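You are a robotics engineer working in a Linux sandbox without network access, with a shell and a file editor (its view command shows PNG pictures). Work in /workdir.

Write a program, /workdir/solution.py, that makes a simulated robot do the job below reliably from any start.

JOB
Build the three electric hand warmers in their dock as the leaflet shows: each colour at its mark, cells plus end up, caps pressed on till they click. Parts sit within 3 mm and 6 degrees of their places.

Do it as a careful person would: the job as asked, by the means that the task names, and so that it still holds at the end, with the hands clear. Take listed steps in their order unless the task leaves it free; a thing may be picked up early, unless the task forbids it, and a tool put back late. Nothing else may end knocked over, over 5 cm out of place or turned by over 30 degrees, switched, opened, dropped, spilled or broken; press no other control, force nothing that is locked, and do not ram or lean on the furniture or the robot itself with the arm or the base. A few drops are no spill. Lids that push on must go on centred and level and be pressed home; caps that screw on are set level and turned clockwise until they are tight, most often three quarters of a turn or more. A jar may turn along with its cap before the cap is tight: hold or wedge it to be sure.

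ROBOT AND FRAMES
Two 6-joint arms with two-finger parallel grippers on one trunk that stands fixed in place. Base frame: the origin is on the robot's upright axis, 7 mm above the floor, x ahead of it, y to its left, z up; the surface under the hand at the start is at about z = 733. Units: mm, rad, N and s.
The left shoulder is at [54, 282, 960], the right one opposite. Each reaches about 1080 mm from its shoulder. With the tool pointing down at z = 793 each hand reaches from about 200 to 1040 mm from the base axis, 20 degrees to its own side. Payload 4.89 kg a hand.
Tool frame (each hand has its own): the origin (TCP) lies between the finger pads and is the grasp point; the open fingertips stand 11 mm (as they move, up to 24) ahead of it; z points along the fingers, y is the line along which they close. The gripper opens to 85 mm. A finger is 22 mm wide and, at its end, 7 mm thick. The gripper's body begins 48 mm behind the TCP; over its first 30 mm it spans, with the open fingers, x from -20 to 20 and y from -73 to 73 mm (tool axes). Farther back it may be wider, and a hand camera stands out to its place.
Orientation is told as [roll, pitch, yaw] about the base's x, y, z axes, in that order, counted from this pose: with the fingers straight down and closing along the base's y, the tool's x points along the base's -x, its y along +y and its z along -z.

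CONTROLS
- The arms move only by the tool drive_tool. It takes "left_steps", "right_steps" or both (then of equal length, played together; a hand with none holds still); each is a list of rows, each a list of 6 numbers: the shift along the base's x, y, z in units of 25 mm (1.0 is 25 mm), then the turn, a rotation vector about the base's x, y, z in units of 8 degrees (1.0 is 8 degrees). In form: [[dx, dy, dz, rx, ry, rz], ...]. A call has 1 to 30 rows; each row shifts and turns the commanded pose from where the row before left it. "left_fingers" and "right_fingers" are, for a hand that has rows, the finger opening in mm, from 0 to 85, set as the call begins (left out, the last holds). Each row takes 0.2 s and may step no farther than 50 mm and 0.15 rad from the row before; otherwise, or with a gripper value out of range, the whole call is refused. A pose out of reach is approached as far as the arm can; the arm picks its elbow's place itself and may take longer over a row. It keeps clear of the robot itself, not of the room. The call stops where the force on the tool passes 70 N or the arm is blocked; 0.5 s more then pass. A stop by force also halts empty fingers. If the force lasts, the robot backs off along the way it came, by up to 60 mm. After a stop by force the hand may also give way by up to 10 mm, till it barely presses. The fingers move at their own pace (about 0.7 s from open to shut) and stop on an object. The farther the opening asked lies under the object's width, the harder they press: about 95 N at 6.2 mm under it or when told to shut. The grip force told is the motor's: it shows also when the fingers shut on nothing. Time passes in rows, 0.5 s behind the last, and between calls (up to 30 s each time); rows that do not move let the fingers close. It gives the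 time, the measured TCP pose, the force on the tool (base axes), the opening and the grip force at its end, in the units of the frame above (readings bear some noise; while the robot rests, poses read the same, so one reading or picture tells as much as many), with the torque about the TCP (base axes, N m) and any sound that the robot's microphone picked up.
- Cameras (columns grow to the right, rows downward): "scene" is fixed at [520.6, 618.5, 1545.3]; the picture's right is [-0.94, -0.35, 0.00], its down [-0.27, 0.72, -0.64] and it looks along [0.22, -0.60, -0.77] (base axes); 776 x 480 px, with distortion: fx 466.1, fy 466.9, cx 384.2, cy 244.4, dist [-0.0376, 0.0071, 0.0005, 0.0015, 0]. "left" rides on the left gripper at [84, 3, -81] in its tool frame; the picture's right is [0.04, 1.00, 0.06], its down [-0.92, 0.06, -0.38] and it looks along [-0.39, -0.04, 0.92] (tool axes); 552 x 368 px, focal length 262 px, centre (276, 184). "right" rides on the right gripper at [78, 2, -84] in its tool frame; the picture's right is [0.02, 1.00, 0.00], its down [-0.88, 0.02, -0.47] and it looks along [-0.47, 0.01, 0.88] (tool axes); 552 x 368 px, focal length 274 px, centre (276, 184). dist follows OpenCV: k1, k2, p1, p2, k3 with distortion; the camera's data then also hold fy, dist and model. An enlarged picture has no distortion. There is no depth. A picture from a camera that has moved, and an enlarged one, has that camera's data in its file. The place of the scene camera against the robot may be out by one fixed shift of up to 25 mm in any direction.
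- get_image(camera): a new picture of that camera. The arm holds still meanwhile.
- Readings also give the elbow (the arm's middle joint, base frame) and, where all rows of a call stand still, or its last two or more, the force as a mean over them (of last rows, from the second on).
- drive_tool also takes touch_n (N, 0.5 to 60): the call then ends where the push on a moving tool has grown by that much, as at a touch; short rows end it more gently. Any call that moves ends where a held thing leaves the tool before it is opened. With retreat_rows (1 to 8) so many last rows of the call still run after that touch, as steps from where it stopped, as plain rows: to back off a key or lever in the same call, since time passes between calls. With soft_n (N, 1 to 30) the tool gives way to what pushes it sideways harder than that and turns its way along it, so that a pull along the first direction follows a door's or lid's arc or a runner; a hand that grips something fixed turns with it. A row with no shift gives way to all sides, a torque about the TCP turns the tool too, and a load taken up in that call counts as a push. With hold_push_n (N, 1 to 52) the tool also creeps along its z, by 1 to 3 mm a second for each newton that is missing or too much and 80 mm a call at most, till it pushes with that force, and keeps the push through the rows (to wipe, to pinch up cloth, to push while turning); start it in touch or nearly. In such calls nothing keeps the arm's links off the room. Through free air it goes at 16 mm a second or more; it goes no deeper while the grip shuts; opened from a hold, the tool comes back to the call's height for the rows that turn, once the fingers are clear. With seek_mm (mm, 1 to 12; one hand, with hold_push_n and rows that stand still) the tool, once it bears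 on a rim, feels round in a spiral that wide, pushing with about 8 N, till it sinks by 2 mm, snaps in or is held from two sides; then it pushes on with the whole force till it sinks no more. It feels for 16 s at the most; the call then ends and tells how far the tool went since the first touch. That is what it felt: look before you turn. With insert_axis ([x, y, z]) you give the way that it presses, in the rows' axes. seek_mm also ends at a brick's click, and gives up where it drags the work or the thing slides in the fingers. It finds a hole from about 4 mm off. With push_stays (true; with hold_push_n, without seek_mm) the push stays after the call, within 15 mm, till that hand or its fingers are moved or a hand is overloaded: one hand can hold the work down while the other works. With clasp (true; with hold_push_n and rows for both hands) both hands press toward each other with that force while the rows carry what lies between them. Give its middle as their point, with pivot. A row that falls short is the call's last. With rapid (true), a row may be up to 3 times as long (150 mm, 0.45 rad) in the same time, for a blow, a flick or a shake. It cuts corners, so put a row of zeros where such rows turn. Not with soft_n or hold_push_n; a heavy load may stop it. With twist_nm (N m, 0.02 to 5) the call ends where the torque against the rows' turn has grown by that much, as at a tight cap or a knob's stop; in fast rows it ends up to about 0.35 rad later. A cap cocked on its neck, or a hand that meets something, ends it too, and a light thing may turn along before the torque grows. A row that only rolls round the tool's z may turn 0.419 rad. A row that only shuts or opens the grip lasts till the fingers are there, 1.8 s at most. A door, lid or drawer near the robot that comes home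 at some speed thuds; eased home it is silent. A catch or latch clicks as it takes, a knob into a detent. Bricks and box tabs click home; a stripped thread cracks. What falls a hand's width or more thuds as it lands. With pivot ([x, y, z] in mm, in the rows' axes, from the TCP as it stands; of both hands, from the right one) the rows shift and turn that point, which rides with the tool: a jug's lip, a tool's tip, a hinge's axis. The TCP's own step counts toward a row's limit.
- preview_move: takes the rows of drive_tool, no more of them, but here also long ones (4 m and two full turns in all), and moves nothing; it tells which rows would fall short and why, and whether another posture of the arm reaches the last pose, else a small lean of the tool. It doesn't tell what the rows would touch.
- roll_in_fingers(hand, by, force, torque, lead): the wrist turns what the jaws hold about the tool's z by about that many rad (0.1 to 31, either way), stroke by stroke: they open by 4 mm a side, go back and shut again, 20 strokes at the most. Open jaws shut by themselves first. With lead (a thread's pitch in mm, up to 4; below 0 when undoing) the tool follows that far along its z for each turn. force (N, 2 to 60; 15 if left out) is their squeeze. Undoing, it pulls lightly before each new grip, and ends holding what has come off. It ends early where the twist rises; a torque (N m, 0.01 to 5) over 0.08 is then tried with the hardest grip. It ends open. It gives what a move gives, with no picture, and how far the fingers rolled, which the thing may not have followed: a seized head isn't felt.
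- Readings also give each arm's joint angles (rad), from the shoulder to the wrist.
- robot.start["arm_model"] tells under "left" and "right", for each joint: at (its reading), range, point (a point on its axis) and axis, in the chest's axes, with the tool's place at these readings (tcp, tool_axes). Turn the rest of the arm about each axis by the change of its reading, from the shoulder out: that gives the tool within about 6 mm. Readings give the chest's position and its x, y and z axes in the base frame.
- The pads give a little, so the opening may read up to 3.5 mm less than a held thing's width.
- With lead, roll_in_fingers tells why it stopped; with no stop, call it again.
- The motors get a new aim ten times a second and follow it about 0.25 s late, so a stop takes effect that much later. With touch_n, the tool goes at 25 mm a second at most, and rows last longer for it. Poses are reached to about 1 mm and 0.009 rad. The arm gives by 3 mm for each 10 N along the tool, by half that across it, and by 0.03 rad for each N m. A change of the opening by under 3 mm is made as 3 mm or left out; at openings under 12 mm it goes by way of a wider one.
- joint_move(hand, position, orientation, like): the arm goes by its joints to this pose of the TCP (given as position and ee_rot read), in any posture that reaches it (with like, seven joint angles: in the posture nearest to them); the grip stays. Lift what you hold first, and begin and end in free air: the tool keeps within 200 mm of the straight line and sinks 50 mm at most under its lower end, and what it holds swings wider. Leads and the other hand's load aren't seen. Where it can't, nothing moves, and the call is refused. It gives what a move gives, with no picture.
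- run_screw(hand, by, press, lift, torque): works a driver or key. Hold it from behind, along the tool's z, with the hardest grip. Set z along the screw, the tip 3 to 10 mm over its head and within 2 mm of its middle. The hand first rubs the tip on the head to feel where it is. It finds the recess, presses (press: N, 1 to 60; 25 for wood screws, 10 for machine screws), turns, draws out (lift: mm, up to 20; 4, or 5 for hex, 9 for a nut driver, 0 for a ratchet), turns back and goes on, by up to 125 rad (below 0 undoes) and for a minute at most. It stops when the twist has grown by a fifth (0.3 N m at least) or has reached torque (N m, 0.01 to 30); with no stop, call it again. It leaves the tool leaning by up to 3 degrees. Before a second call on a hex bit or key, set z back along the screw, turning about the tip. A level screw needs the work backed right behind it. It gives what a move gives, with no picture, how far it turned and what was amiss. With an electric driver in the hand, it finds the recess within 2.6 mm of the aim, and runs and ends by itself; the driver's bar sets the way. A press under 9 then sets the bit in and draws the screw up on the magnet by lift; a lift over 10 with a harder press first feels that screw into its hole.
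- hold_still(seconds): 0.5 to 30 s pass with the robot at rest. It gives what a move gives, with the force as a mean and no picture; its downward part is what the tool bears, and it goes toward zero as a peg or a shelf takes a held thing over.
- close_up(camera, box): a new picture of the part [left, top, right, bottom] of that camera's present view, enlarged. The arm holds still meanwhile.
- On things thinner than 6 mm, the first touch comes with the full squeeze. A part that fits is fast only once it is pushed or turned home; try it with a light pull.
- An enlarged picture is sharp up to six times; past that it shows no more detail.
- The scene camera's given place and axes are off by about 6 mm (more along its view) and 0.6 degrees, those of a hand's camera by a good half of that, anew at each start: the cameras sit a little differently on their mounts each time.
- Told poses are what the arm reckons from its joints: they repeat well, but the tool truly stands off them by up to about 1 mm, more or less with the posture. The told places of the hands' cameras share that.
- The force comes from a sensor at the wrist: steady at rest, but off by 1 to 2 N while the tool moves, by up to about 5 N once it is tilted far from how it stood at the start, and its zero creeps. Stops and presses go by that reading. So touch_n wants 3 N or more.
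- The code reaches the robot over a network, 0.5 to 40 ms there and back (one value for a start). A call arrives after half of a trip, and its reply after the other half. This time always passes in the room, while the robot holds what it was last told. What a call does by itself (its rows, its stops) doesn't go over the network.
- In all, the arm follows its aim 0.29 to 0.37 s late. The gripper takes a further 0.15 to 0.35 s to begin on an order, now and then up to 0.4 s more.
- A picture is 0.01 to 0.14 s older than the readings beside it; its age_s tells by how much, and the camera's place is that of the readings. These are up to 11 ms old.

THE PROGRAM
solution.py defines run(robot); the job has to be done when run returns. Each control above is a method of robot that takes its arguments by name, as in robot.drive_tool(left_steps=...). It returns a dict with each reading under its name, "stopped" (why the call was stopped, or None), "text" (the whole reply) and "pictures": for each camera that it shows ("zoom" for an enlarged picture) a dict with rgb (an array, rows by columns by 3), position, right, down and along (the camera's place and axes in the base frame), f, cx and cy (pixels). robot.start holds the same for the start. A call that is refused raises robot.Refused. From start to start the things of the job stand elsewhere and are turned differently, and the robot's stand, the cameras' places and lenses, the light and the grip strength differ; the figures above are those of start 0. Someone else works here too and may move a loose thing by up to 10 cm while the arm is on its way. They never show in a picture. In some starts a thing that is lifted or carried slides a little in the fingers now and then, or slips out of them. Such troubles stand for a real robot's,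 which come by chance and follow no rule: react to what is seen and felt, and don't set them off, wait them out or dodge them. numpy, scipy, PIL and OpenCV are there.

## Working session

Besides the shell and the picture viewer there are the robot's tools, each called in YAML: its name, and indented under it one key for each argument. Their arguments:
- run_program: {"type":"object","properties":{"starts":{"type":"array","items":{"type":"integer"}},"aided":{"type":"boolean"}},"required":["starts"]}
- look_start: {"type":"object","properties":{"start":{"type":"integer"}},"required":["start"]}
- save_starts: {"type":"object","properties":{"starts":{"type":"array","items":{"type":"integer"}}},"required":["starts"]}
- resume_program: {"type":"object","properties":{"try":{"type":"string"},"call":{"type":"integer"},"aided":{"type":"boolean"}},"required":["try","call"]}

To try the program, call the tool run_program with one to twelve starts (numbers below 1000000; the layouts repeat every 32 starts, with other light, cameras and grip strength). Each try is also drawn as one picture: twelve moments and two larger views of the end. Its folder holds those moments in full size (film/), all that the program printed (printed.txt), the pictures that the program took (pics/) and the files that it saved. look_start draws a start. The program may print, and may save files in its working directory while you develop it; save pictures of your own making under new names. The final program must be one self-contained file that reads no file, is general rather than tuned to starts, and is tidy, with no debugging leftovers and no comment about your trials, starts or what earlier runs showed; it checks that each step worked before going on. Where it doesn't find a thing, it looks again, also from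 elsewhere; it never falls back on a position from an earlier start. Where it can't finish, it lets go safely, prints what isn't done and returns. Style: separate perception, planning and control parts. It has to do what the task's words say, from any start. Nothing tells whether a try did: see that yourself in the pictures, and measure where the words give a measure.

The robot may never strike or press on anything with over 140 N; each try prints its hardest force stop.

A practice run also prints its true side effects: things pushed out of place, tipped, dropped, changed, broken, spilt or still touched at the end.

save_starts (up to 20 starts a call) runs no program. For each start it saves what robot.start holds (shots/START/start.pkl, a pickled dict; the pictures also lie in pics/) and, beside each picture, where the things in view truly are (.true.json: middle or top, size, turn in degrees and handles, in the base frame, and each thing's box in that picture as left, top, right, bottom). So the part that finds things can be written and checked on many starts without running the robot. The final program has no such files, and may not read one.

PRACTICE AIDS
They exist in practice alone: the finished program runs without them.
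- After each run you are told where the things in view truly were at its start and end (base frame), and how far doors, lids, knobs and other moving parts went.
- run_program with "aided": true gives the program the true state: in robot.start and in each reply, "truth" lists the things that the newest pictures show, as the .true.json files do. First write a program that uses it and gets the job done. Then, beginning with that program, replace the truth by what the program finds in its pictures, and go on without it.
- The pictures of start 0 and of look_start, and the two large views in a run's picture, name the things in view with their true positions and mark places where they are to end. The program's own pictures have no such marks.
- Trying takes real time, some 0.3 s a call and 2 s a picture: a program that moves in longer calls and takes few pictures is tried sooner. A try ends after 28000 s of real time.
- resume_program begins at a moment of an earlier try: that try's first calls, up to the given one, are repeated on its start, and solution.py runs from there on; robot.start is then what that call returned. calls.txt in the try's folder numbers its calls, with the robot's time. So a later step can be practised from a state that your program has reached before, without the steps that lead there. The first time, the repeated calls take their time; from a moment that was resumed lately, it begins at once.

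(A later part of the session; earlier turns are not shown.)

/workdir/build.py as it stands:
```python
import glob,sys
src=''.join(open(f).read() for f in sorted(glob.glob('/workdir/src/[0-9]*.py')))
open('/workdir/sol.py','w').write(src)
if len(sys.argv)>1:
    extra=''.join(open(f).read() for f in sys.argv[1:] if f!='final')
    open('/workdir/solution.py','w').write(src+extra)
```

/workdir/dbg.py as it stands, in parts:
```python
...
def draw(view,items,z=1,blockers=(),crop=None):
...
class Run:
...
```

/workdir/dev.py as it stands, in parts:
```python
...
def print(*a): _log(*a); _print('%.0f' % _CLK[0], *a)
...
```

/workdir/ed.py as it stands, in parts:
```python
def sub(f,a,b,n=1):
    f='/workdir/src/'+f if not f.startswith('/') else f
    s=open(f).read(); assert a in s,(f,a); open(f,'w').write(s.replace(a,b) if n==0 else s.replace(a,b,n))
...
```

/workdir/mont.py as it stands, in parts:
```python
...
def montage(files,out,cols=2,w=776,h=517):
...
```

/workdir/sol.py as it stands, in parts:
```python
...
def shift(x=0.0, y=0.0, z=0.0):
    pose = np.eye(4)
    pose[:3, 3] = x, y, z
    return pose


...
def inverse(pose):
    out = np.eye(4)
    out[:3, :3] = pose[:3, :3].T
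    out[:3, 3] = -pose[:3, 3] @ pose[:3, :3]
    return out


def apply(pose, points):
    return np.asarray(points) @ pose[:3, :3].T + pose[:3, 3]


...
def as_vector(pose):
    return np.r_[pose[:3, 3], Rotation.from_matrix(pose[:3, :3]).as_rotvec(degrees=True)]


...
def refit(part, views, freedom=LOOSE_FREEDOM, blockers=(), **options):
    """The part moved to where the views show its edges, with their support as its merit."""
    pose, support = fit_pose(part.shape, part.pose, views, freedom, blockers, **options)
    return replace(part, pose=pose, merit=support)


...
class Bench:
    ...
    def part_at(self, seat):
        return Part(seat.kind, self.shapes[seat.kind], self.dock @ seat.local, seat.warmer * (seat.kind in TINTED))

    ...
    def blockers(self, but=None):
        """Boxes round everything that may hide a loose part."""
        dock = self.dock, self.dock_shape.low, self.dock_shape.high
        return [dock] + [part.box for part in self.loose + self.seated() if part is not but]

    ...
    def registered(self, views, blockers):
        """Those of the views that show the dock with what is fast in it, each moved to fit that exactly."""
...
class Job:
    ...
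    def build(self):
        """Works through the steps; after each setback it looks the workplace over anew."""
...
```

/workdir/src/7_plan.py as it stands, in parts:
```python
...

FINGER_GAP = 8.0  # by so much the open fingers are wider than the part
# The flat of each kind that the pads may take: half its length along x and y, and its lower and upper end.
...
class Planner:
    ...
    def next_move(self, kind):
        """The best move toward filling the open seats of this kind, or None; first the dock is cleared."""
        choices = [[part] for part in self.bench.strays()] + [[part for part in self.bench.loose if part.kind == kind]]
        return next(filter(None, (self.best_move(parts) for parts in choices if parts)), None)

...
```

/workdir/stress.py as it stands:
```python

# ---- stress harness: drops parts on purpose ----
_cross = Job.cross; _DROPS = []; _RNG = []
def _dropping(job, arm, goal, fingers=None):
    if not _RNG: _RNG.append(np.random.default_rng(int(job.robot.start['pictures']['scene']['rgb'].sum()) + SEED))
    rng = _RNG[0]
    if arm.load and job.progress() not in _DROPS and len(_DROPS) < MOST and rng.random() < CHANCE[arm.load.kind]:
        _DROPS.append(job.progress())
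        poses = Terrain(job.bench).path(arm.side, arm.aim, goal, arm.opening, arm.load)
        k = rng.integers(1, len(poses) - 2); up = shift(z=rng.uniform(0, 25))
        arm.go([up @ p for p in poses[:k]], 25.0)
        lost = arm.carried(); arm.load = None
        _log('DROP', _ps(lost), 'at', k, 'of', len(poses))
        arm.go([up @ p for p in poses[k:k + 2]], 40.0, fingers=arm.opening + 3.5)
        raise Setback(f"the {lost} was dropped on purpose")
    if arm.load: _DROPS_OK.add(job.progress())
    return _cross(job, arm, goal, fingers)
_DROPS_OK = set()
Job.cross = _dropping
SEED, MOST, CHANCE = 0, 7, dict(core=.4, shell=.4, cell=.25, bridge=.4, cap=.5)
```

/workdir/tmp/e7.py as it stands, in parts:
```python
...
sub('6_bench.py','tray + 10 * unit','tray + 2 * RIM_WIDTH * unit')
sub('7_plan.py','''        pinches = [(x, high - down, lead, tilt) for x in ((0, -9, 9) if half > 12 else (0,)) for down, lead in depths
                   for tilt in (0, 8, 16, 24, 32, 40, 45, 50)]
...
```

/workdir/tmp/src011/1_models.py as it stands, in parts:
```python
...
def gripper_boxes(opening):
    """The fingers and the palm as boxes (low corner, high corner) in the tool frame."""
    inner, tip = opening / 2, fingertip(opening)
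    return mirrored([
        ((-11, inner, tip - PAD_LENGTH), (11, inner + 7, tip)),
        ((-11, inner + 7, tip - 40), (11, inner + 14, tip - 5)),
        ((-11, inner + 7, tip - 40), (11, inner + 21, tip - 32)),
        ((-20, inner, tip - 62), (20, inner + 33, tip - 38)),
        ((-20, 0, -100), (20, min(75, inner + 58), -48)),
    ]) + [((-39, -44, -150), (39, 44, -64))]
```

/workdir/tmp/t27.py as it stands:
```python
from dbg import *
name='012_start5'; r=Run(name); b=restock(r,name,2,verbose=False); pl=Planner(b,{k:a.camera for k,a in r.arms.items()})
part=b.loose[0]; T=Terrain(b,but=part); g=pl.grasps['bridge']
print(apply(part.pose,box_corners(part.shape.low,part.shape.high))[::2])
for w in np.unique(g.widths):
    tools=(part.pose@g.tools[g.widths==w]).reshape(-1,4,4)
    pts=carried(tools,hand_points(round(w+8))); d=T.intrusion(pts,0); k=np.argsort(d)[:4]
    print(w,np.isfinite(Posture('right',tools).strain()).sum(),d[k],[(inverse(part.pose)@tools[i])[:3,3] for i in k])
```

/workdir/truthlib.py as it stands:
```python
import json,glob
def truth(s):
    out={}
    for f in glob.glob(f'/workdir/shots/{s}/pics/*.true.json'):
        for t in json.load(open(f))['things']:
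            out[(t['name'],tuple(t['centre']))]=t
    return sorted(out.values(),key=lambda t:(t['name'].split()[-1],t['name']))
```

View /workdir/tmp/m.png

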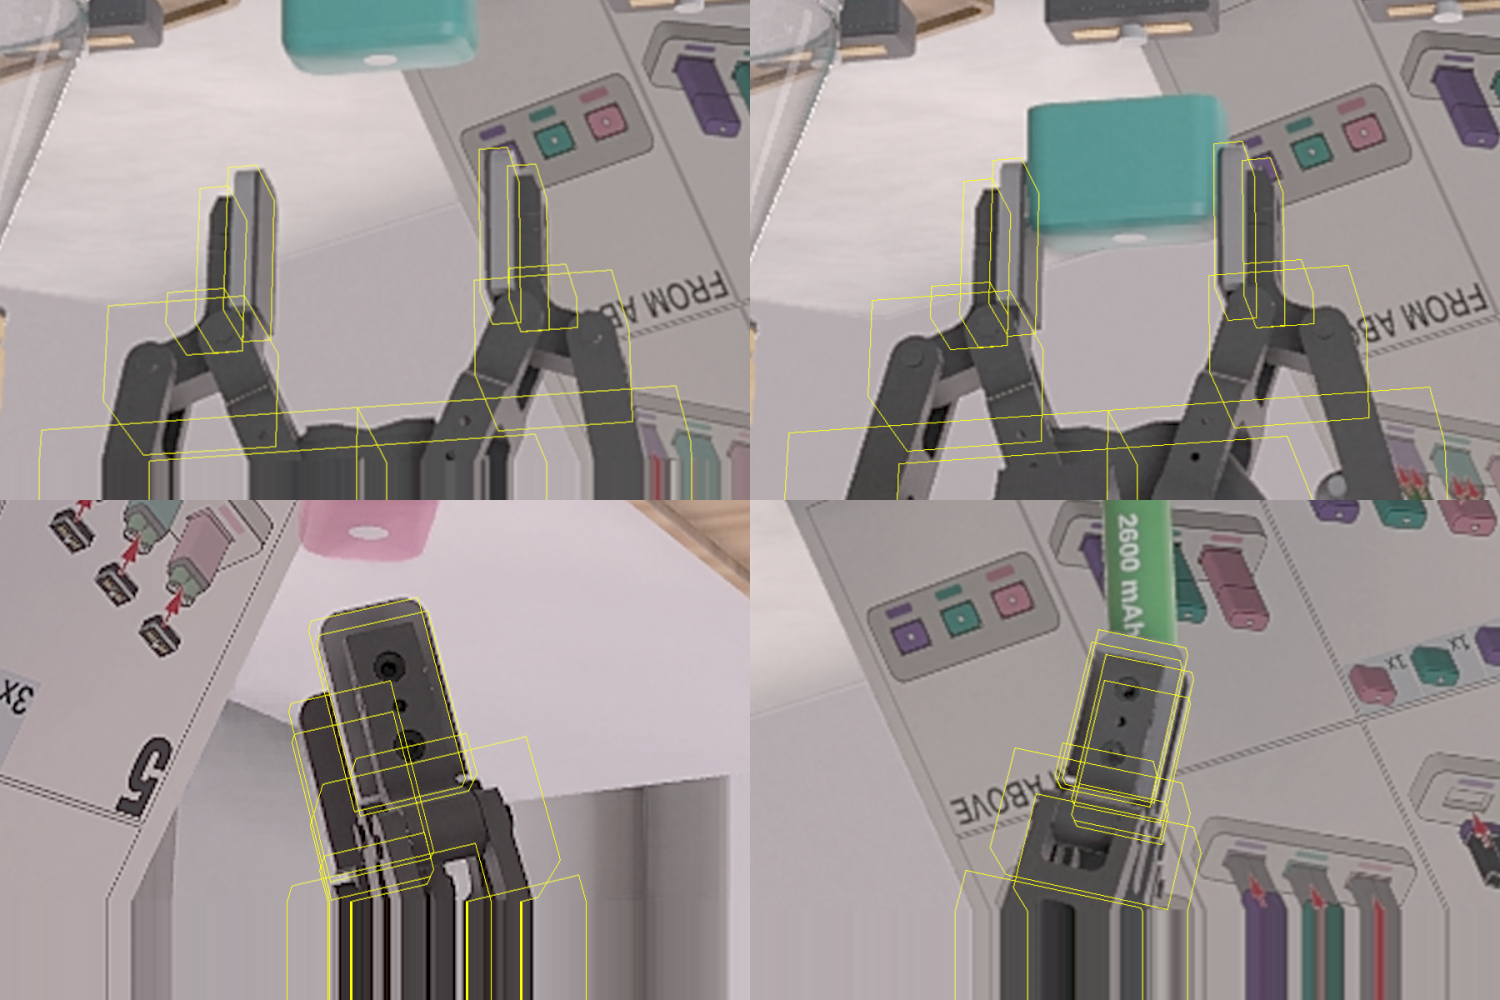

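```bash
cd /workdir && cat > tmp/e8.py <<'E'
from ed import *
sub('1_models.py','((-11, inner + 7, tip - 40), (11, inner + 14, tip - 5)),','((-8, inner + 7, tip - 40), (8, inner + 13.5, tip - 7)),')
sub('7_plan.py','FINGER_GAP = 8.0','FINGER_GAP = 6.5')
E
./py tmp/e8.py; cat >> tmp/t27.py <<'E'
m=pl.next_move('bridge'); print(m.cost,m.side,m.width,m.grasp[:3,3],m.seat)
E
./py tmp/t27.py | tail -3| cut -c1-250; python3 build.py dev.py stress.py
```

```text
 [ 735.94 -408.6   743.05]]
22.534045739884697 318 [-1.75 -1.75 -0.74 -0.42] [array([18.44,  0.  , 27.62]), array([18.44,  0.  , 27.62]), array([17.12,  0.  , 25.53]), array([21.3,  0. , 26.1])]
42.97632352079276 65 [-1.35  0.63  0.69  0.69] [array([  0.  , -17.03,  22.7 ]), array([ -0.  , -15.01,  21.43]), array([  0.  , -13.65,  22.68]), array([  0.  , -13.65,  22.68])]
Traceback (most recent call last):
  File "/workdir/tmp/t27.py", line 9, in <module>
    m=pl.next_move('bridge'); print(m.cost,m.side,m.width,m.grasp[:3,3],m.seat)
                                    ^^^^^^
AttributeError: 'NoneType' object has no attribute 'cost'
```

run_program:
  starts: [32,35,36,37,40,42,43]
  aided: true

```text
start 32: the program ran to its end; ended at 2118 s after 1607 calls; force stops 0; side effects: none; picture: runs/013_start32/film.png
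truly, at the start (base frame, mm): pink heater core middle [903.0, 325.0, 772.0], turned 75.0 degrees; pink metal shell middle [904.0, 400.0, 763.0], turned -44.0 degrees; rechargeable cell middle [986.0, -191.0, 764.0], turned -7.0 degrees; rechargeable cell middle [951.0, -243.0, 770.0], turned -25.0 degrees; contact bridge middle [696.0, -243.0, 740.0], turned -119.0 degrees; teal heater core middle [833.0, 225.0, 769.0], turned -72.0 degrees; teal metal shell middle [719.0, 414.0, 760.0], turned 5.0 degrees; rechargeable cell middle [948.0, -366.0, 770.0], turned -173.0 degrees; rechargeable cell middle [854.0, -199.0, 770.0], turned 37.0 degrees; contact bridge middle [691.0, -333.0, 740.0], turned 39.0 degrees; purple heater core middle [890.0, 227.0, 769.0], turned 34.0 degrees; purple metal shell middle [853.0, 379.0, 760.0], turned 11.0 degrees; rechargeable cell middle [836.0, -252.0, 770.0], turned 92.0 degrees; rechargeable cell middle [822.0, -367.0, 770.0], turned -13.0 degrees; contact bridge middle [797.0, -329.0, 746.0], turned -123.0 degrees; pink warmer cap middle [830.0, 290.0, 755.0], turned -106.0 degrees
truly, at the end (base frame, mm): pink heater core middle [908.0, 82.0, 777.0], turned -141.0 degrees; pink metal shell middle [908.0, 81.0, 781.0], turned 39.0 degrees; contact bridge middle [908.0, 82.0, 821.0], turned -141.0 degrees; teal heater core middle [845.0, 31.0, 777.0], turned 39.0 degrees; teal metal shell middle [844.0, 31.0, 781.0], turned 39.0 degrees; purple heater core middle [781.0, -20.0, 777.0], turned 39.0 degrees; purple metal shell middle [781.0, -19.0, 781.0], turned 39.0 degrees; pink warmer cap middle [908.0, 82.0, 818.0], turned -141.0 degrees; teal warmer cap middle [845.0, 31.0, 818.0], turned 39.0 degrees; purple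 warmer cap middle [781.0, -20.0, 818.0], turned -141.0 degrees; lid middle [544.0, -468.0, 943.0], turned 125.0 degrees; water bottle middle [544.0, -468.0, 840.0], turned 125.0 degrees; mug middle [509.0, 457.0, 781.0], turned -12.0 degrees
152 Setback: the teal core was dropped on purpose.
351 Setback: the purple shell does not go into its place.
357 Setback: the purple shell was dropped on purpose.
520 Setback: the purple shell slipped out of the fingers.
676 Setback: the pink shell was dropped on purpose.
908 Setback: the cell was dropped on purpose.
1102 Setback: the cell slipped out of the fingers.
1275 Setback: the cell did not stay as it was set down.
1477 Setback: the bridge was dropped on purpose.
1622 Setback: the bridge is no longer where it was.
1780 Setback: the bridge was dropped on purpose.
1997 Setback: the pink cap was dropped on purpose.
2118 All three warmers are built.
calls 1608 pics 787

start 35: the program ran to its end; ended at 2059 s after 1534 calls; force stops 0; side effects: none; picture: runs/013_start35/film.png
truly, at the start (base frame, mm): pink heater core middle [716.0, 365.0, 782.0], turned 168.0 degrees; pink metal shell middle [893.0, 229.0, 772.0], turned -6.0 degrees; rechargeable cell middle [976.0, -161.0, 783.0], turned 71.0 degrees; rechargeable cell middle [1025.0, -251.0, 783.0], turned -147.0 degrees; contact bridge middle [716.0, -352.0, 751.0], turned -134.0 degrees; teal heater core middle [848.0, 323.0, 782.0], turned 147.0 degrees; teal metal shell middle [800.0, 212.0, 772.0], turned -114.0 degrees; rechargeable cell middle [1103.0, -391.0, 777.0], turned 168.0 degrees; rechargeable cell middle [930.0, -227.0, 783.0], turned -56.0 degrees; contact bridge middle [777.0, -398.0, 751.0], turned -143.0 degrees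; purple heater core middle [860.0, 404.0, 782.0], turned -101.0 degrees; purple metal shell middle [768.0, 306.0, 772.0], turned 72.0 degrees; rechargeable cell middle [956.0, -274.0, 783.0], turned -91.0 degrees; rechargeable cell middle [1004.0, -281.0, 783.0], turned 64.0 degrees; contact bridge middle [738.0, -281.0, 751.0], turned -56.0 degrees; pink warmer cap middle [588.0, 314.0, 761.0], turned -177.0 degrees
truly, at the end (base frame, mm): pink heater core middle [807.0, 60.0, 791.0], turned 144.0 degrees; pink metal shell middle [807.0, 60.0, 795.0], turned -36.0 degrees; rechargeable cell middle [940.0, -36.0, 806.0], turned -147.0 degrees; teal heater core middle [878.0, 9.0, 791.0], turned -36.0 degrees; teal metal shell middle [878.0, 10.0, 795.0], turned -36.0 degrees; rechargeable cell middle [869.0, 15.0, 806.0], turned -115.0 degrees; contact bridge middle [950.0, -43.0, 839.0], turned -35.0 degrees; purple heater core middle [949.0, -43.0, 791.0], turned 144.0 degrees; purple metal shell middle [950.0, -43.0, 795.0], turned -36.0 degrees; contact bridge middle [878.0, 9.0, 839.0], turned -36.0 degrees; pink warmer cap middle [807.0, 60.0, 836.0], turned 144.0 degrees; teal warmer cap middle [878.0, 9.0, 836.0], turned 144.0 degrees; purple warmer cap middle [949.0, -43.0, 836.0], turned 145.0 degrees; glue stick middle [603.0, -234.0, 792.0], turned 123.0 degrees
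204 Setback: the teal core was dropped on purpose.
464 Setback: the teal shell was dropped on purpose.
635 Setback: the purple shell was dropped on purpose.
857 Setback: the cell was dropped on purpose.
1127 Setback: the cell was dropped on purpose.
1348 Setback: the cell was dropped on purpose.
1510 Setback: the bridge was dropped on purpose.
1681 Setback: the bridge is no longer where it was.
1876 Setback: the teal cap is no longer where it was.
2059 All three warmers are built.
calls 1535 pics 757

start 36: the program ran to its end; ended at 1599 s after 1270 calls; force stops 0; side effects: none; picture: runs/013_start36/film.png
truly, at the start (base frame, mm): pink heater core middle [854.0, 391.0, 775.0], turned -16.0 degrees; pink metal shell middle [820.0, 291.0, 764.0], turned -139.0 degrees; rechargeable cell middle [964.0, -186.0, 775.0], turned -24.0 degrees; rechargeable cell middle [1021.0, -190.0, 775.0], turned -63.0 degrees; contact bridge middle [842.0, -219.0, 749.0], turned -44.0 degrees; teal heater core middle [805.0, 358.0, 775.0], turned -9.0 degrees; teal metal shell middle [751.0, 412.0, 764.0], turned -48.0 degrees; rechargeable cell middle [1024.0, -227.0, 775.0], turned -6.0 degrees; rechargeable cell middle [881.0, -160.0, 775.0], turned 96.0 degrees; contact bridge middle [792.0, -249.0, 743.0], turned -61.0 degrees; purple heater core middle [852.0, 467.0, 775.0], turned -94.0 degrees; purple metal shell middle [893.0, 333.0, 764.0], turned -126.0 degrees; rechargeable cell middle [955.0, -220.0, 775.0], turned -7.0 degrees; rechargeable cell middle [945.0, -250.0, 775.0], turned 101.0 degrees; contact bridge middle [732.0, -158.0, 743.0], turned 43.0 degrees; pink warmer cap middle [666.0, 436.0, 759.0], turned -4.0 degrees
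truly, at the end (base frame, mm): pink heater core middle [773.0, 121.0, 783.0], turned -18.0 degrees; pink metal shell middle [773.0, 121.0, 787.0], turned -18.0 degrees; rechargeable cell middle [866.0, 89.0, 797.0], turned -54.0 degrees; contact bridge middle [855.0, 93.0, 830.0], turned -19.0 degrees; teal heater core middle [855.0, 93.0, 783.0], turned -18.0 degrees; teal metal shell middle [856.0, 93.0, 787.0], turned -18.0 degrees; rechargeable cell middle [783.0, 117.0, 797.0], turned 117.0 degrees; contact bridge middle [773.0, 121.0, 830.0], turned -18.0 degrees; purple heater core middle [938.0, 66.0, 783.0], turned -18.0 degrees; purple metal shell middle [938.0, 66.0, 787.0], turned 162.0 degrees; rechargeable cell middle [845.0, 97.0, 797.0], turned 14.0 degrees; rechargeable cell middle [762.0, 124.0, 797.0], turned 19.0 degrees; contact bridge middle [938.0, 66.0, 830.0], turned -18.0 degrees; pink warmer cap middle [773.0, 121.0, 827.0], turned -18.0 degrees; teal warmer cap middle [855.0, 93.0, 827.0], turned 162.0 degrees; purple warmer cap middle [938.0, 66.0, 827.0], turned 162.0 degrees
151 Setback: the pink core was dropped on purpose.
327 Setback: the purple core was dropped on purpose.
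526 Setback: the pink shell does not go into its place.
533 Setback: the pink shell was dropped on purpose.
764 Setback: the cell was dropped on purpose.
889 Setback: the cell slipped out of the fingers.
1014 Setback: the cell was dropped on purpose.
1256 Setback: the bridge is no longer where it was.
1370 Setback: the bridge was dropped on purpose.
1599 All three warmers are built.
calls 1271 pics 627

start 37: the program ran to its end; ended at 1829 s after 1412 calls; force stops 0; side effects: none; picture: runs/013_start37/film.png
truly, at the start (base frame, mm): pink heater core middle [734.0, 346.0, 779.0], turned 28.0 degrees; pink metal shell middle [916.0, 207.0, 769.0], turned -8.0 degrees; rechargeable cell middle [938.0, -258.0, 780.0], turned 106.0 degrees; rechargeable cell middle [958.0, -281.0, 780.0], turned 13.0 degrees; contact bridge middle [781.0, -308.0, 756.0], turned 119.0 degrees; teal heater core middle [812.0, 191.0, 779.0], turned 103.0 degrees; teal metal shell middle [846.0, 340.0, 769.0], turned -130.0 degrees; rechargeable cell middle [1005.0, -361.0, 774.0], turned -125.0 degrees; rechargeable cell middle [817.0, -205.0, 780.0], turned 168.0 degrees; contact bridge middle [827.0, -401.0, 756.0], turned 166.0 degrees; purple heater core middle [911.0, 361.0, 779.0], turned 161.0 degrees; purple metal shell middle [846.0, 273.0, 769.0], turned -114.0 degrees; rechargeable cell middle [912.0, -282.0, 780.0], turned -149.0 degrees; rechargeable cell middle [906.0, -379.0, 780.0], turned -41.0 degrees; contact bridge middle [735.0, -384.0, 750.0], turned -116.0 degrees; pink warmer cap middle [727.0, 189.0, 765.0], turned 11.0 degrees
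truly, at the end (base frame, mm): pink heater core middle [854.0, 76.0, 787.0], turned -95.0 degrees; pink metal shell middle [854.0, 76.0, 791.0], turned -94.0 degrees; rechargeable cell middle [854.0, 87.0, 801.0], turned -152.0 degrees; rechargeable cell middle [848.0, 4.0, 801.0], turned 88.0 degrees; contact bridge middle [847.0, -6.0, 831.0], turned 85.0 degrees; teal heater core middle [847.0, -5.0, 787.0], turned 85.0 degrees; teal metal shell middle [847.0, -5.0, 791.0], turned -95.0 degrees; rechargeable cell middle [853.0, 65.0, 801.0], turned -102.0 degrees; rechargeable cell middle [840.0, -97.0, 801.0], turned 179.0 degrees; contact bridge middle [840.0, -87.0, 831.0], turned 85.0 degrees; purple heater core middle [840.0, -86.0, 787.0], turned 85.0 degrees; purple metal shell middle [840.0, -86.0, 791.0], turned 85.0 degrees; rechargeable cell middle [841.0, -76.0, 801.0], turned -87.0 degrees; rechargeable cell middle [846.0, -16.0, 801.0], turned -20.0 degrees; contact bridge middle [735.0, -384.0, 750.0], turned -116.0 degrees; pink warmer cap middle [727.0, 189.0, 765.0], turned 11.0 degrees
203 Setback: the pink shell was dropped on purpose.
345 Setback: the teal shell was dropped on purpose.
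509 Setback: the purple shell slipped out of the fingers.
707 Setback: the cell was dropped on purpose.
906 Setback: the cell slipped out of the fingers.
1092 Setback: no bridge is to be found where it can be taken.
1194 Setback: no bridge is to be found where it can be taken.
1296 Setback: no bridge is to be found where it can be taken.
1417 Setback: no bridge is to be found where it can be taken.
1518 Setback: no bridge is to be found where it can be taken.
1624 Setback: no bridge is to be found where it can be taken.
1718 Setback: no bridge is to be found where it can be taken.
1825 Setback: no bridge is to be found where it can be taken.
1829 Not done: bridge of the pink warmer, bridge of the teal warmer, bridge of the purple warmer, cap of the pink warmer, cap of the teal warmer, cap of the purple warmer.
calls 1413 pics 730

start 40: the program ran to its end; ended at 1188 s after 905 calls; force stops 0; side effects: none; picture: runs/013_start40/film.png
truly, at the start (base frame, mm): pink heater core middle [849.0, 402.0, 778.0], turned -14.0 degrees; pink metal shell middle [835.0, 244.0, 770.0], turned 52.0 degrees; rechargeable cell middle [885.0, -212.0, 778.0], turned 35.0 degrees; rechargeable cell middle [884.0, -315.0, 778.0], turned -62.0 degrees; contact bridge middle [780.0, -334.0, 753.0], turned -62.0 degrees; teal heater core middle [910.0, 284.0, 778.0], turned -90.0 degrees; teal metal shell middle [754.0, 430.0, 768.0], turned 177.0 degrees; rechargeable cell middle [1004.0, -377.0, 772.0], turned -33.0 degrees; rechargeable cell middle [823.0, -170.0, 778.0], turned -35.0 degrees; contact bridge middle [658.0, -389.0, 747.0], turned -158.0 degrees; purple heater core middle [738.0, 345.0, 778.0], turned -160.0 degrees; purple metal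 shell middle [808.0, 295.0, 768.0], turned 154.0 degrees; rechargeable cell middle [826.0, -271.0, 778.0], turned 157.0 degrees; rechargeable cell middle [831.0, -311.0, 778.0], turned 102.0 degrees; contact bridge middle [666.0, -184.0, 747.0], turned -72.0 degrees; pink warmer cap middle [569.0, 375.0, 757.0], turned 92.0 degrees
truly, at the end (base frame, mm): pink heater core middle [781.0, 90.0, 785.0], turned -46.0 degrees; pink metal shell middle [781.0, 90.0, 789.0], turned 134.0 degrees; contact bridge middle [781.0, 90.0, 831.0], turned -47.0 degrees; teal heater core middle [840.0, 30.0, 785.0], turned -46.0 degrees; teal metal shell middle [840.0, 30.0, 789.0], turned 133.0 degrees; contact bridge middle [840.0, 30.0, 831.0], turned -47.0 degrees; purple heater core middle [897.0, -31.0, 785.0], turned -47.0 degrees; purple metal shell middle [897.0, -31.0, 789.0], turned 134.0 degrees; contact bridge middle [897.0, -31.0, 831.0], turned 133.0 degrees; pink warmer cap middle [781.0, 90.0, 828.0], turned 133.0 degrees; teal warmer cap middle [840.0, 30.0, 828.0], turned -47.0 degrees; purple warmer cap middle [897.0, -31.0, 828.0], turned -47.0 degrees; lid middle [525.0, -522.0, 950.0], turned -114.0 degrees; water bottle middle [525.0, -522.0, 847.0], turned -114.0 degrees; glue stick middle [762.0, -512.0, 789.0], turned 132.0 degrees
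150 Setback: the purple core was dropped on purpose.
488 Setback: the cell was dropped on purpose.
635 Setback: the cell was dropped on purpose.
780 Setback: the bridge was dropped on purpose.
980 Setback: the pink cap was dropped on purpose.
1188 All three warmers are built.
calls 906 pics 438

start 42: the program did not end by itself; ended at 1027 s after 804 calls; force stops 0; side effects: none; picture: runs/013_start42/film.png
truly, at the start (base frame, mm): pink heater core middle [903.0, -15.0, 771.0], turned -27.0 degrees; pink metal shell middle [757.0, -10.0, 761.0], turned 173.0 degrees; rechargeable cell middle [823.0, -487.0, 772.0], turned 28.0 degrees; rechargeable cell middle [763.0, -600.0, 772.0], turned 124.0 degrees; contact bridge middle [656.0, -576.0, 746.0], turned -110.0 degrees; teal heater core middle [895.0, -83.0, 771.0], turned -37.0 degrees; teal metal shell middle [881.0, 131.0, 763.0], turned 120.0 degrees; rechargeable cell middle [772.0, -673.0, 772.0], turned 18.0 degrees; rechargeable cell middle [720.0, -464.0, 772.0], turned 94.0 degrees; contact bridge middle [580.0, -410.0, 740.0], turned 133.0 degrees; purple heater core middle [820.0, 6.0, 771.0], turned 108.0 degrees; purple metal shell middle [853.0, 59.0, 761.0], turned 130.0 degrees; rechargeable cell middle [719.0, -519.0, 772.0], turned -126.0 degrees; rechargeable cell middle [704.0, -638.0, 772.0], turned -132.0 degrees; contact bridge middle [555.0, -597.0, 740.0], turned 104.0 degrees; pink warmer cap middle [604.0, 111.0, 750.0], turned 156.0 degrees
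truly, at the end (base frame, mm): pink heater core middle [819.0, -168.0, 779.0], turned -104.0 degrees; pink metal shell middle [819.0, -168.0, 783.0], turned -104.0 degrees; rechargeable cell middle [773.0, -347.0, 794.0], turned 42.0 degrees; rechargeable cell middle [863.0, -271.0, 742.0], turned 148.0 degrees; contact bridge middle [656.0, -576.0, 746.0], turned -110.0 degrees; teal heater core middle [797.0, -252.0, 779.0], turned 76.0 degrees; teal metal shell middle [797.0, -252.0, 783.0], turned 76.0 degrees; rechargeable cell middle [800.0, -241.0, 794.0], turned 121.0 degrees; rechargeable cell middle [794.0, -262.0, 794.0], turned 103.0 degrees; contact bridge middle [580.0, -410.0, 740.0], turned 133.0 degrees; purple heater core middle [776.0, -336.0, 779.0], turned 76.0 degrees; purple metal shell middle [776.0, -336.0, 783.0], turned -104.0 degrees; rechargeable cell middle [822.0, -157.0, 794.0], turned -86.0 degrees; rechargeable cell middle [817.0, -179.0, 794.0], turned -26.0 degrees; contact bridge middle [555.0, -597.0, 740.0], turned 104.0 degrees; pink warmer cap middle [604.0, 111.0, 750.0], turned 156.0 degrees
267 Setback: the teal shell was dropped on purpose.
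522 Setback: the cell was dropped on purpose.
688 Setback: no cell is to be found where it can be taken.
800 Setback: no cell is to be found where it can be taken.
914 Setback: no cell is to be found where it can be taken.

start 43: the program ran to its end; ended at 1384 s after 1132 calls; force stops 0; side effects: none; picture: runs/013_start43/film.png
truly, at the start (base frame, mm): pink heater core middle [763.0, 353.0, 781.0], turned 61.0 degrees; pink metal shell middle [867.0, 304.0, 771.0], turned -117.0 degrees; rechargeable cell middle [959.0, -258.0, 782.0], turned -23.0 degrees; rechargeable cell middle [950.0, -304.0, 782.0], turned -58.0 degrees; contact bridge middle [709.0, -307.0, 750.0], turned 60.0 degrees; teal heater core middle [898.0, 209.0, 781.0], turned 169.0 degrees; teal metal shell middle [785.0, 225.0, 771.0], turned -135.0 degrees; rechargeable cell middle [986.0, -369.0, 782.0], turned 134.0 degrees; rechargeable cell middle [866.0, -209.0, 782.0], turned -132.0 degrees; contact bridge middle [637.0, -265.0, 750.0], turned -118.0 degrees; purple heater core middle [932.0, 390.0, 781.0], turned -65.0 degrees; purple metal shell middle [853.0, 374.0, 771.0], turned 47.0 degrees; rechargeable cell middle [832.0, -353.0, 782.0], turned -112.0 degrees; rechargeable cell middle [842.0, -416.0, 782.0], turned -54.0 degrees; contact bridge middle [798.0, -257.0, 756.0], turned -160.0 degrees; pink warmer cap middle [519.0, 264.0, 760.0], turned 153.0 degrees
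truly, at the end (base frame, mm): pink heater core middle [893.0, 69.0, 790.0], turned 59.0 degrees; pink metal shell middle [893.0, 69.0, 794.0], turned -120.0 degrees; rechargeable cell middle [843.0, -17.0, 805.0], turned 25.0 degrees; rechargeable cell middle [854.0, 2.0, 805.0], turned -49.0 degrees; teal heater core middle [849.0, -7.0, 790.0], turned 59.0 degrees; teal metal shell middle [848.0, -7.0, 794.0], turned -121.0 degrees; rechargeable cell middle [887.0, 60.0, 805.0], turned 116.0 degrees; purple heater core middle [804.0, -83.0, 790.0], turned -121.0 degrees; purple metal shell middle [804.0, -82.0, 794.0], turned 60.0 degrees; rechargeable cell middle [899.0, 79.0, 805.0], turned 41.0 degrees; pink warmer cap middle [893.0, 69.0, 835.0], turned 59.0 degrees; teal warmer cap middle [849.0, -7.0, 835.0], turned 60.0 degrees; purple warmer cap middle [804.0, -83.0, 835.0], turned -120.0 degrees
148 Setback: the pink core was dropped on purpose.
302 Setback: the teal shell was dropped on purpose.
477 Setback: the pink shell was dropped on purpose.
613 Setback: the cell was dropped on purpose.
812 Setback: the cell was dropped on purpose.
1029 Setback: the bridge was dropped on purpose.
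1139 Setback: the bridge was dropped on purpose.
1384 All three warmers are built.
calls 1133 pics 577
```

```bash
cd /workdir; ls -la runs/013_start42 | head -12; tail -3 runs/013_start42/calls.txt; tail -5 runs/013_start42/printed.txt; ls runs/013_start42/pics | tail -40 | grep png | tr '\n' ' '; du -sh runs/013*/rec.pkl; ./lg 013_start32 300 352 130 | grep -v " reg " | cut -c7-; ./lg 013_start36 470 527 130 | grep -v " reg "| cut -c7-
```

```text
total 1588
drwxr-xr-x  4 agent agent    4096 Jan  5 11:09 .
drwxr-xr-x 39 agent agent    4096 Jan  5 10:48 ..
-rw-r--r--  1 agent agent   17645 Jan  1  1970 calls.txt
drwxr-xr-x  2 agent agent    4096 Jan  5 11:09 film
-rw-r--r--  1 agent agent 1445763 Jan  1  1970 film.png
drwxr-xr-x  2 agent agent   36864 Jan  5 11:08 pics
-rw-r--r--  1 agent agent     275 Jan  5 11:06 printed.txt
-rw-r--r--  1 agent agent  100902 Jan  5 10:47 solution.py
802 1021.1 s close_up
803 1027.4 s drive_tool
804 1027.4 s close_up
267 Setback: the teal shell was dropped on purpose.
522 Setback: the cell was dropped on purpose.
688 Setback: no cell is to be found where it can be taken.
800 Setback: no cell is to be found where it can be taken.
914 Setback: no cell is to be found where it can be taken.
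826_zoom.png 828_zoom.png 831_zoom.png 834_zoom.png 835_zoom.png 837_zoom.png 838_zoom.png 840_zoom.png 841_zoom.png 843_zoom.png 844_zoom.png 845_zoom.png 847_zoom.png 848_zoom.png 849_zoom.png 851_zoom.png 852_zoom.png 853_zoom.png 855_zoom.png 857_zoom.png 466M	runs/013_start32/rec.pkl
448M	runs/013_start35/rec.pkl
372M	runs/013_start36/rec.pkl
432M	runs/013_start37/rec.pkl
261M	runs/013_start40/rec.pkl
342M	runs/013_start43/rec.pkl
 fit #275 core 2 m0.65 d [ 1. -0.3 -0.5] [-0.5 -0.4 -0.2]
 fit #275 core 2 m0.66 d [ 1.1 -0.3 -0.3] [-0.5 -0.4 -0.2]
 fit #281 core 2 m0.79 d [ 0.2 -0.3 0.2] [-0.1 0.2 -0.1]
 fit #281 core 2 m0.79 d [ 0.2 -0.3 -6.8] [-0.1 0.2 -0.1]
 SEAT [ 0.3 -0.2 0.2]
 MOVE #281 ('purple shellU m0.88 [853.8 378.3 759.1] y10 t0', 'left', 'cost 2.3 w 28.5 tilt 0', 'shell of the purple warmer'
 fit #283 shell 1 m0.96 d [-0.8 0.1 0.6] [ 0. 0. -0.1]
 fit #289 shell 2 m0.85 d [ 1. -0.6 -1.1] [-0.3 -0.4 -0.1]
 fit #289 shell 2 m0.85 d [ 1. -0.5 -1.1] [-0.3 -0.4 -0.1]
 #291 l [781.4 -19.8 847.8] F [0.1 0.6 1. ] op 28.5 23.6 ["row 4 touch
 fit #294 shell 2 m0.85 d [0. 0.3 0.1] [-0.6 0.4 -0.1]
 fit #294 shell 2 m0.85 d [0. 0.3 0.1] [-0.6 0.5 -0.1]
 #296 l [781.1 -19.2 848.1] F [ 0.1 -0.4 1.7] op 28.5 22.4 ["row 5 touch
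 fit #299 shell 2 m0.84 d [-0.1 0. -0.2] [-0. 0. 0.1]
 fit #299 shell 2 m0.84 d [-0.1 0. -0.2] [0. 0. 0.1]
 #301 l [780.3 -21.1 846.9] F [-0.3 -0.1 0.4] op 28.5 23.4 ["row 5 touch
 fit #304 shell 2 m0.77 d [0.3 0.3 0.3] [ 1.4 -1.5 0. ]
 fit #304 shell 2 m0.81 d [-0.2 -0.2 0.7] [ 2.2 -2.8 -0.1]
 #306 l [781.7 -19.5 847.4] F [-0.1 -0.3 0.8] op 28.5 22.7 ["row 5 touch
 fit #309 shell 2 m0.88 d [-0.2 -0.4 1. ] [-0.4 0.5 -0.1]
 fit #309 shell 2 m0.88 d [-0.3 -0.4 1. ] [-0.4 0.5 -0.1]
 #311 l [782.5 -19.8 835.1] F [-0.1 -0.2 -0.3] op 28.5 23.2 ["row 7 touch
 fit #314 shell 2 m0.80 d [ 0.2 0.8 -3.1] [-2.3 2.5 -0. ]
 fit #314 shell 2 m0.83 d [ 0. 0.6 -3. ] [-2.6 2.8 -0.1]
 #316 l [780.5 -19.9 849.9] F [-0.3 -1. 0.7] op 28.5 23.6 ["row 5 touch
 Setback: the purple shell does not go into its place.
 fit #411 core 2 m0.73 d [ 1. 0.8 -2. ] [ 0.1 -0.5 -0.3]
 fit #411 core 2 m0.74 d [ 1.2 0.7 -2.1] [ 0. -0.9 -0.2]
 fit #417 core 2 m0.83 d [-0.1 0.4 0.2] [ 0.3 0.2 -0.1]
 fit #417 core 2 m0.83 d [-0.1 0.4 -6.8] [ 0.3 0.2 -0.1]
 SEAT [0. 0.2 0.2]
 MOVE #417 ('pink shellU m0.89 [819.6 292. 762.8] y41 t0', 'left', 'cost 1.2 w 30.7 tilt 0', 'shell of the pink warmer') cpu
 fit #420 shell 1 m0.99 d [-0.1 -0.5 1.8] [-0.1 -0.1 -0.1]
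 fit #426 shell 2 m0.82 d [-0.8 0.2 -2.1] [-0. 0.1 0. ]
 fit #426 shell 2 m0.82 d [-0.8 0.2 -2.1] [-0. 0. 0.1]
 #428 l [774.2 122.5 859.5] F [-0.2 0.6 -0.7] op 30.7 35.1 ["row 5 touch
 fit #431 shell 2 m0.87 d [-0.3 -0.1 0.3] [-0. -0.1 -0.1]
 fit #431 shell 2 m0.87 d [-0.3 -0.1 0.3] [-0. -0.1 -0.1]
 #433 l [774.2 122. 860.1] F [-0.3 1.1 0.3] op 30.7 34.8 ["row 4 touch
 fit #436 shell 2 m0.89 d [ 0.1 -0. 0. ] [-0. -0. -0.]
 fit #436 shell 2 m0.89 d [ 0.1 -0. 0. ] [ 0. -0. -0.]
 #438 l [775.5 122.1 860.2] F [-0.4 0.5 -0.1] op 30.7 35.0 ["row 4 touch
 fit #441 shell 2 m0.84 d [-0.2 0.2 -0.1] [ 0. -0. -0.]
 fit #441 shell 2 m0.84 d [-0.2 0.2 -0.1] [ 0. -0. 0.]
 #443 l [773.1 122.6 860. ] F [-0.6 0.9 1. ] op 30.7 35.2 ["row 5 touch
 fit #446 shell 2 m0.85 d [ 0.2 0. -0. ] [-0.2 0. 0.1]
 fit #446 shell 2 m0.85 d [ 0.2 -0. -0. ] [-0.2 -0. 0.1]
 #448 l [774.6 123.6 860.5] F [-0.6 1. 0.2] op 30.7 34.3 ["row 5 touch
 fit #451 shell 2 m0.88 d [ 0.2 -0. -0.2] [-0. -0.1 -0. ]
 fit #451 shell 2 m0.88 d [ 0.1 -0. -0.2] [-0. -0. -0.]
 #453 l [773.9 120.7 859.9] F [-0.7 1.3 0. ] op 30.7 35.2 ["row 5 touch
 Setback: the pink shell does not go into its place.
```

View /workdir/tmp/m.png

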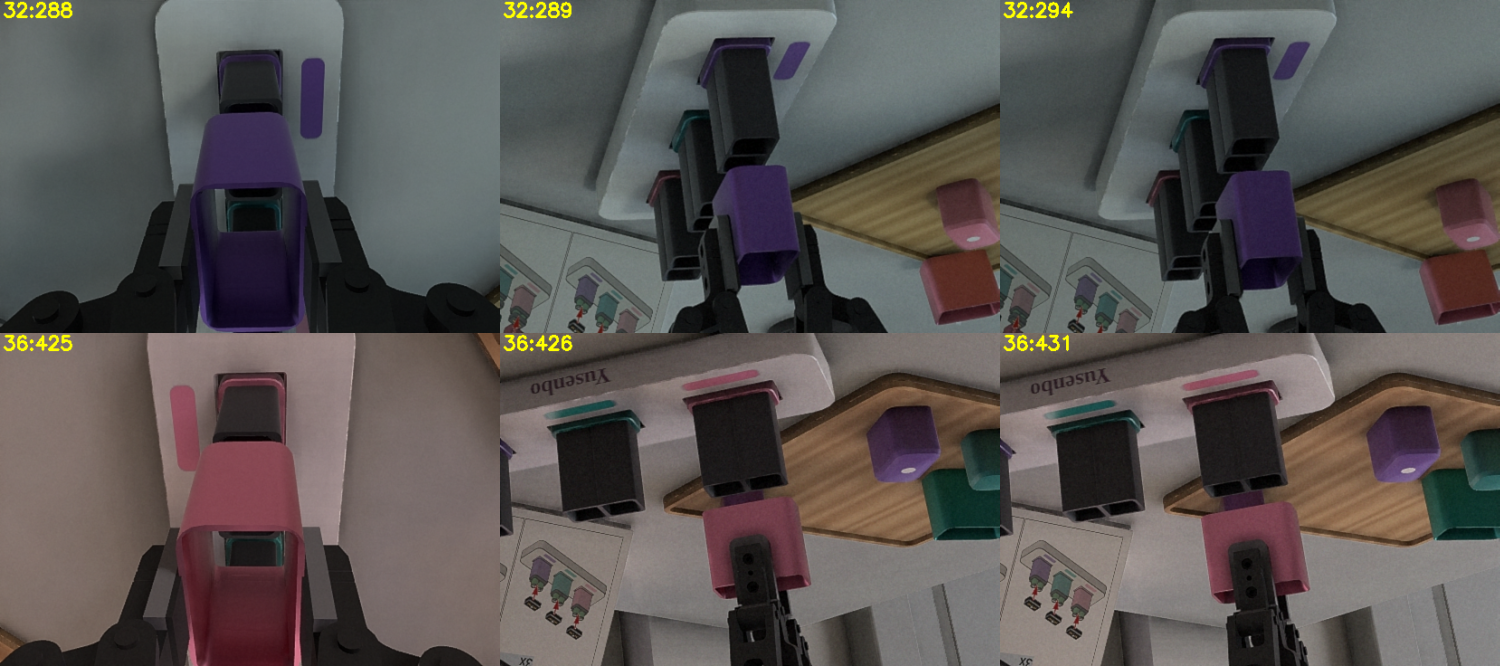

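```bash
cd /workdir
cat > tmp/t29.py <<'E'
from dbg import *
ims=[]
for name,k,w in [('013_start36',425,'pink'),('013_start32',288,'purple')]:
    r=Run(name); b=r.bench
    for s in b.seats: s.filled=s.done=s.kind=='core'
    b.obstacles=[]
    core,shell=[b.part_at(s) for s in b.seats if s.warmer==w][:2]
    held=replace(shell,pose=shift(z=49.5*b.scale+16)@shell.pose); h=r.V[k]
    vs=b.registered([h,r.V[k+1]],h.gripper+[held.box])
    f=refit(held,vs,[1,1,3,1,1,1],h.gripper+b.blockers()); c=refit(core,vs,[1,1,1,2,2,2],h.gripper+[f.box]+b.blockers()[:1])
    for a,o in ((f,held),(c,core)): print(name,a.kind,'%.2f'%a.merit,as_vector(inverse(o.pose)@a.pose),apply(inverse(o.pose),a.top))
    for v in vs: ims.append((255*(draw(v,[(f.shape,f.pose),(core.shape,core.pose)],3,crop=(core.top,36))/255)**.6).astype(np.uint8))
    del r
montage(ims,'tmp/m.png',2,780,520)
E
./py tmp/t29.py; ./lg 013_start36 534 760 120 | grep -v " reg \|fit #" | cut -c7-
```

```text
013_start36 shell 0.82 [-0.61  0.28  0.34 -0.23 -0.1   0.11] [-0.69  0.46 45.32]
013_start36 core 0.79 [-0.19  0.21  0.2   0.03  0.22  0.33] [ 0.06  0.19 65.32]
013_start32 shell 0.85 [-1.34  1.78 -0.21  0.94  0.12 -0.1 ] [-1.25  1.1  41.64]
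013_start32 core 0.77 [ 0.13  0.11  0.39  0.12 -0.11  0.25] [ 0.02 -0.02 60.99]
 resting_candidates 68 cpu 7.2
 stock #553 15 of 15 111000000000000000 
 MOVE #553 ('teal shellU m0.80 [750.9 413.9 763.5] y132 t0', 'left', 'cost 1.6 w 52.5 tilt 0', 'shell of the teal 
 SEAT [ 0.4 -0.5 0.2]
 MOVE #568 ('pink shellU m0.85 [605.5 165.2 757.2] y0 t0', 'left', 'cost 1.6 w 52.5 tilt 0', 'shell of the pink wa
 SEAT [0.3 0.1 0. ]
 MOVE #582 ('purple shellU m0.86 [892.8 334.2 763.3] y54 t0', 'left', 'cost 2.9 w 30.7 tilt 16', 'shell of the pur
 #592 l [926.2 72.3 868. ] F [0.6 1.1 0.9] op 30.7 36.5 ["row 5 touch
 SEAT [-0.6 0.3 0.3]
 MOVE #601 ('cellU m0.80 [ 881.3 -159.6 773.8] y125 t0', 'right', 'cost 1.1 w 18.6 tilt 8', 'cell of the pink warm
 SEAT [-0.3 0.1 -0.2]
 MOVE #616 ('cellU m0.84 [ 944.9 -249.3 773.9] y31 t0', 'right', 'cost 2.1 w 18.6 tilt 8', 'cell of the pink warme
 SEAT [-0.2 -0.1 -0.3]
 MOVE #630 ('cellU m0.85 [ 955.4 -219.6 774.5] y36 t0', 'right', 'cost 2.3 w 18.6 tilt 16', 'cell of the teal warm
```

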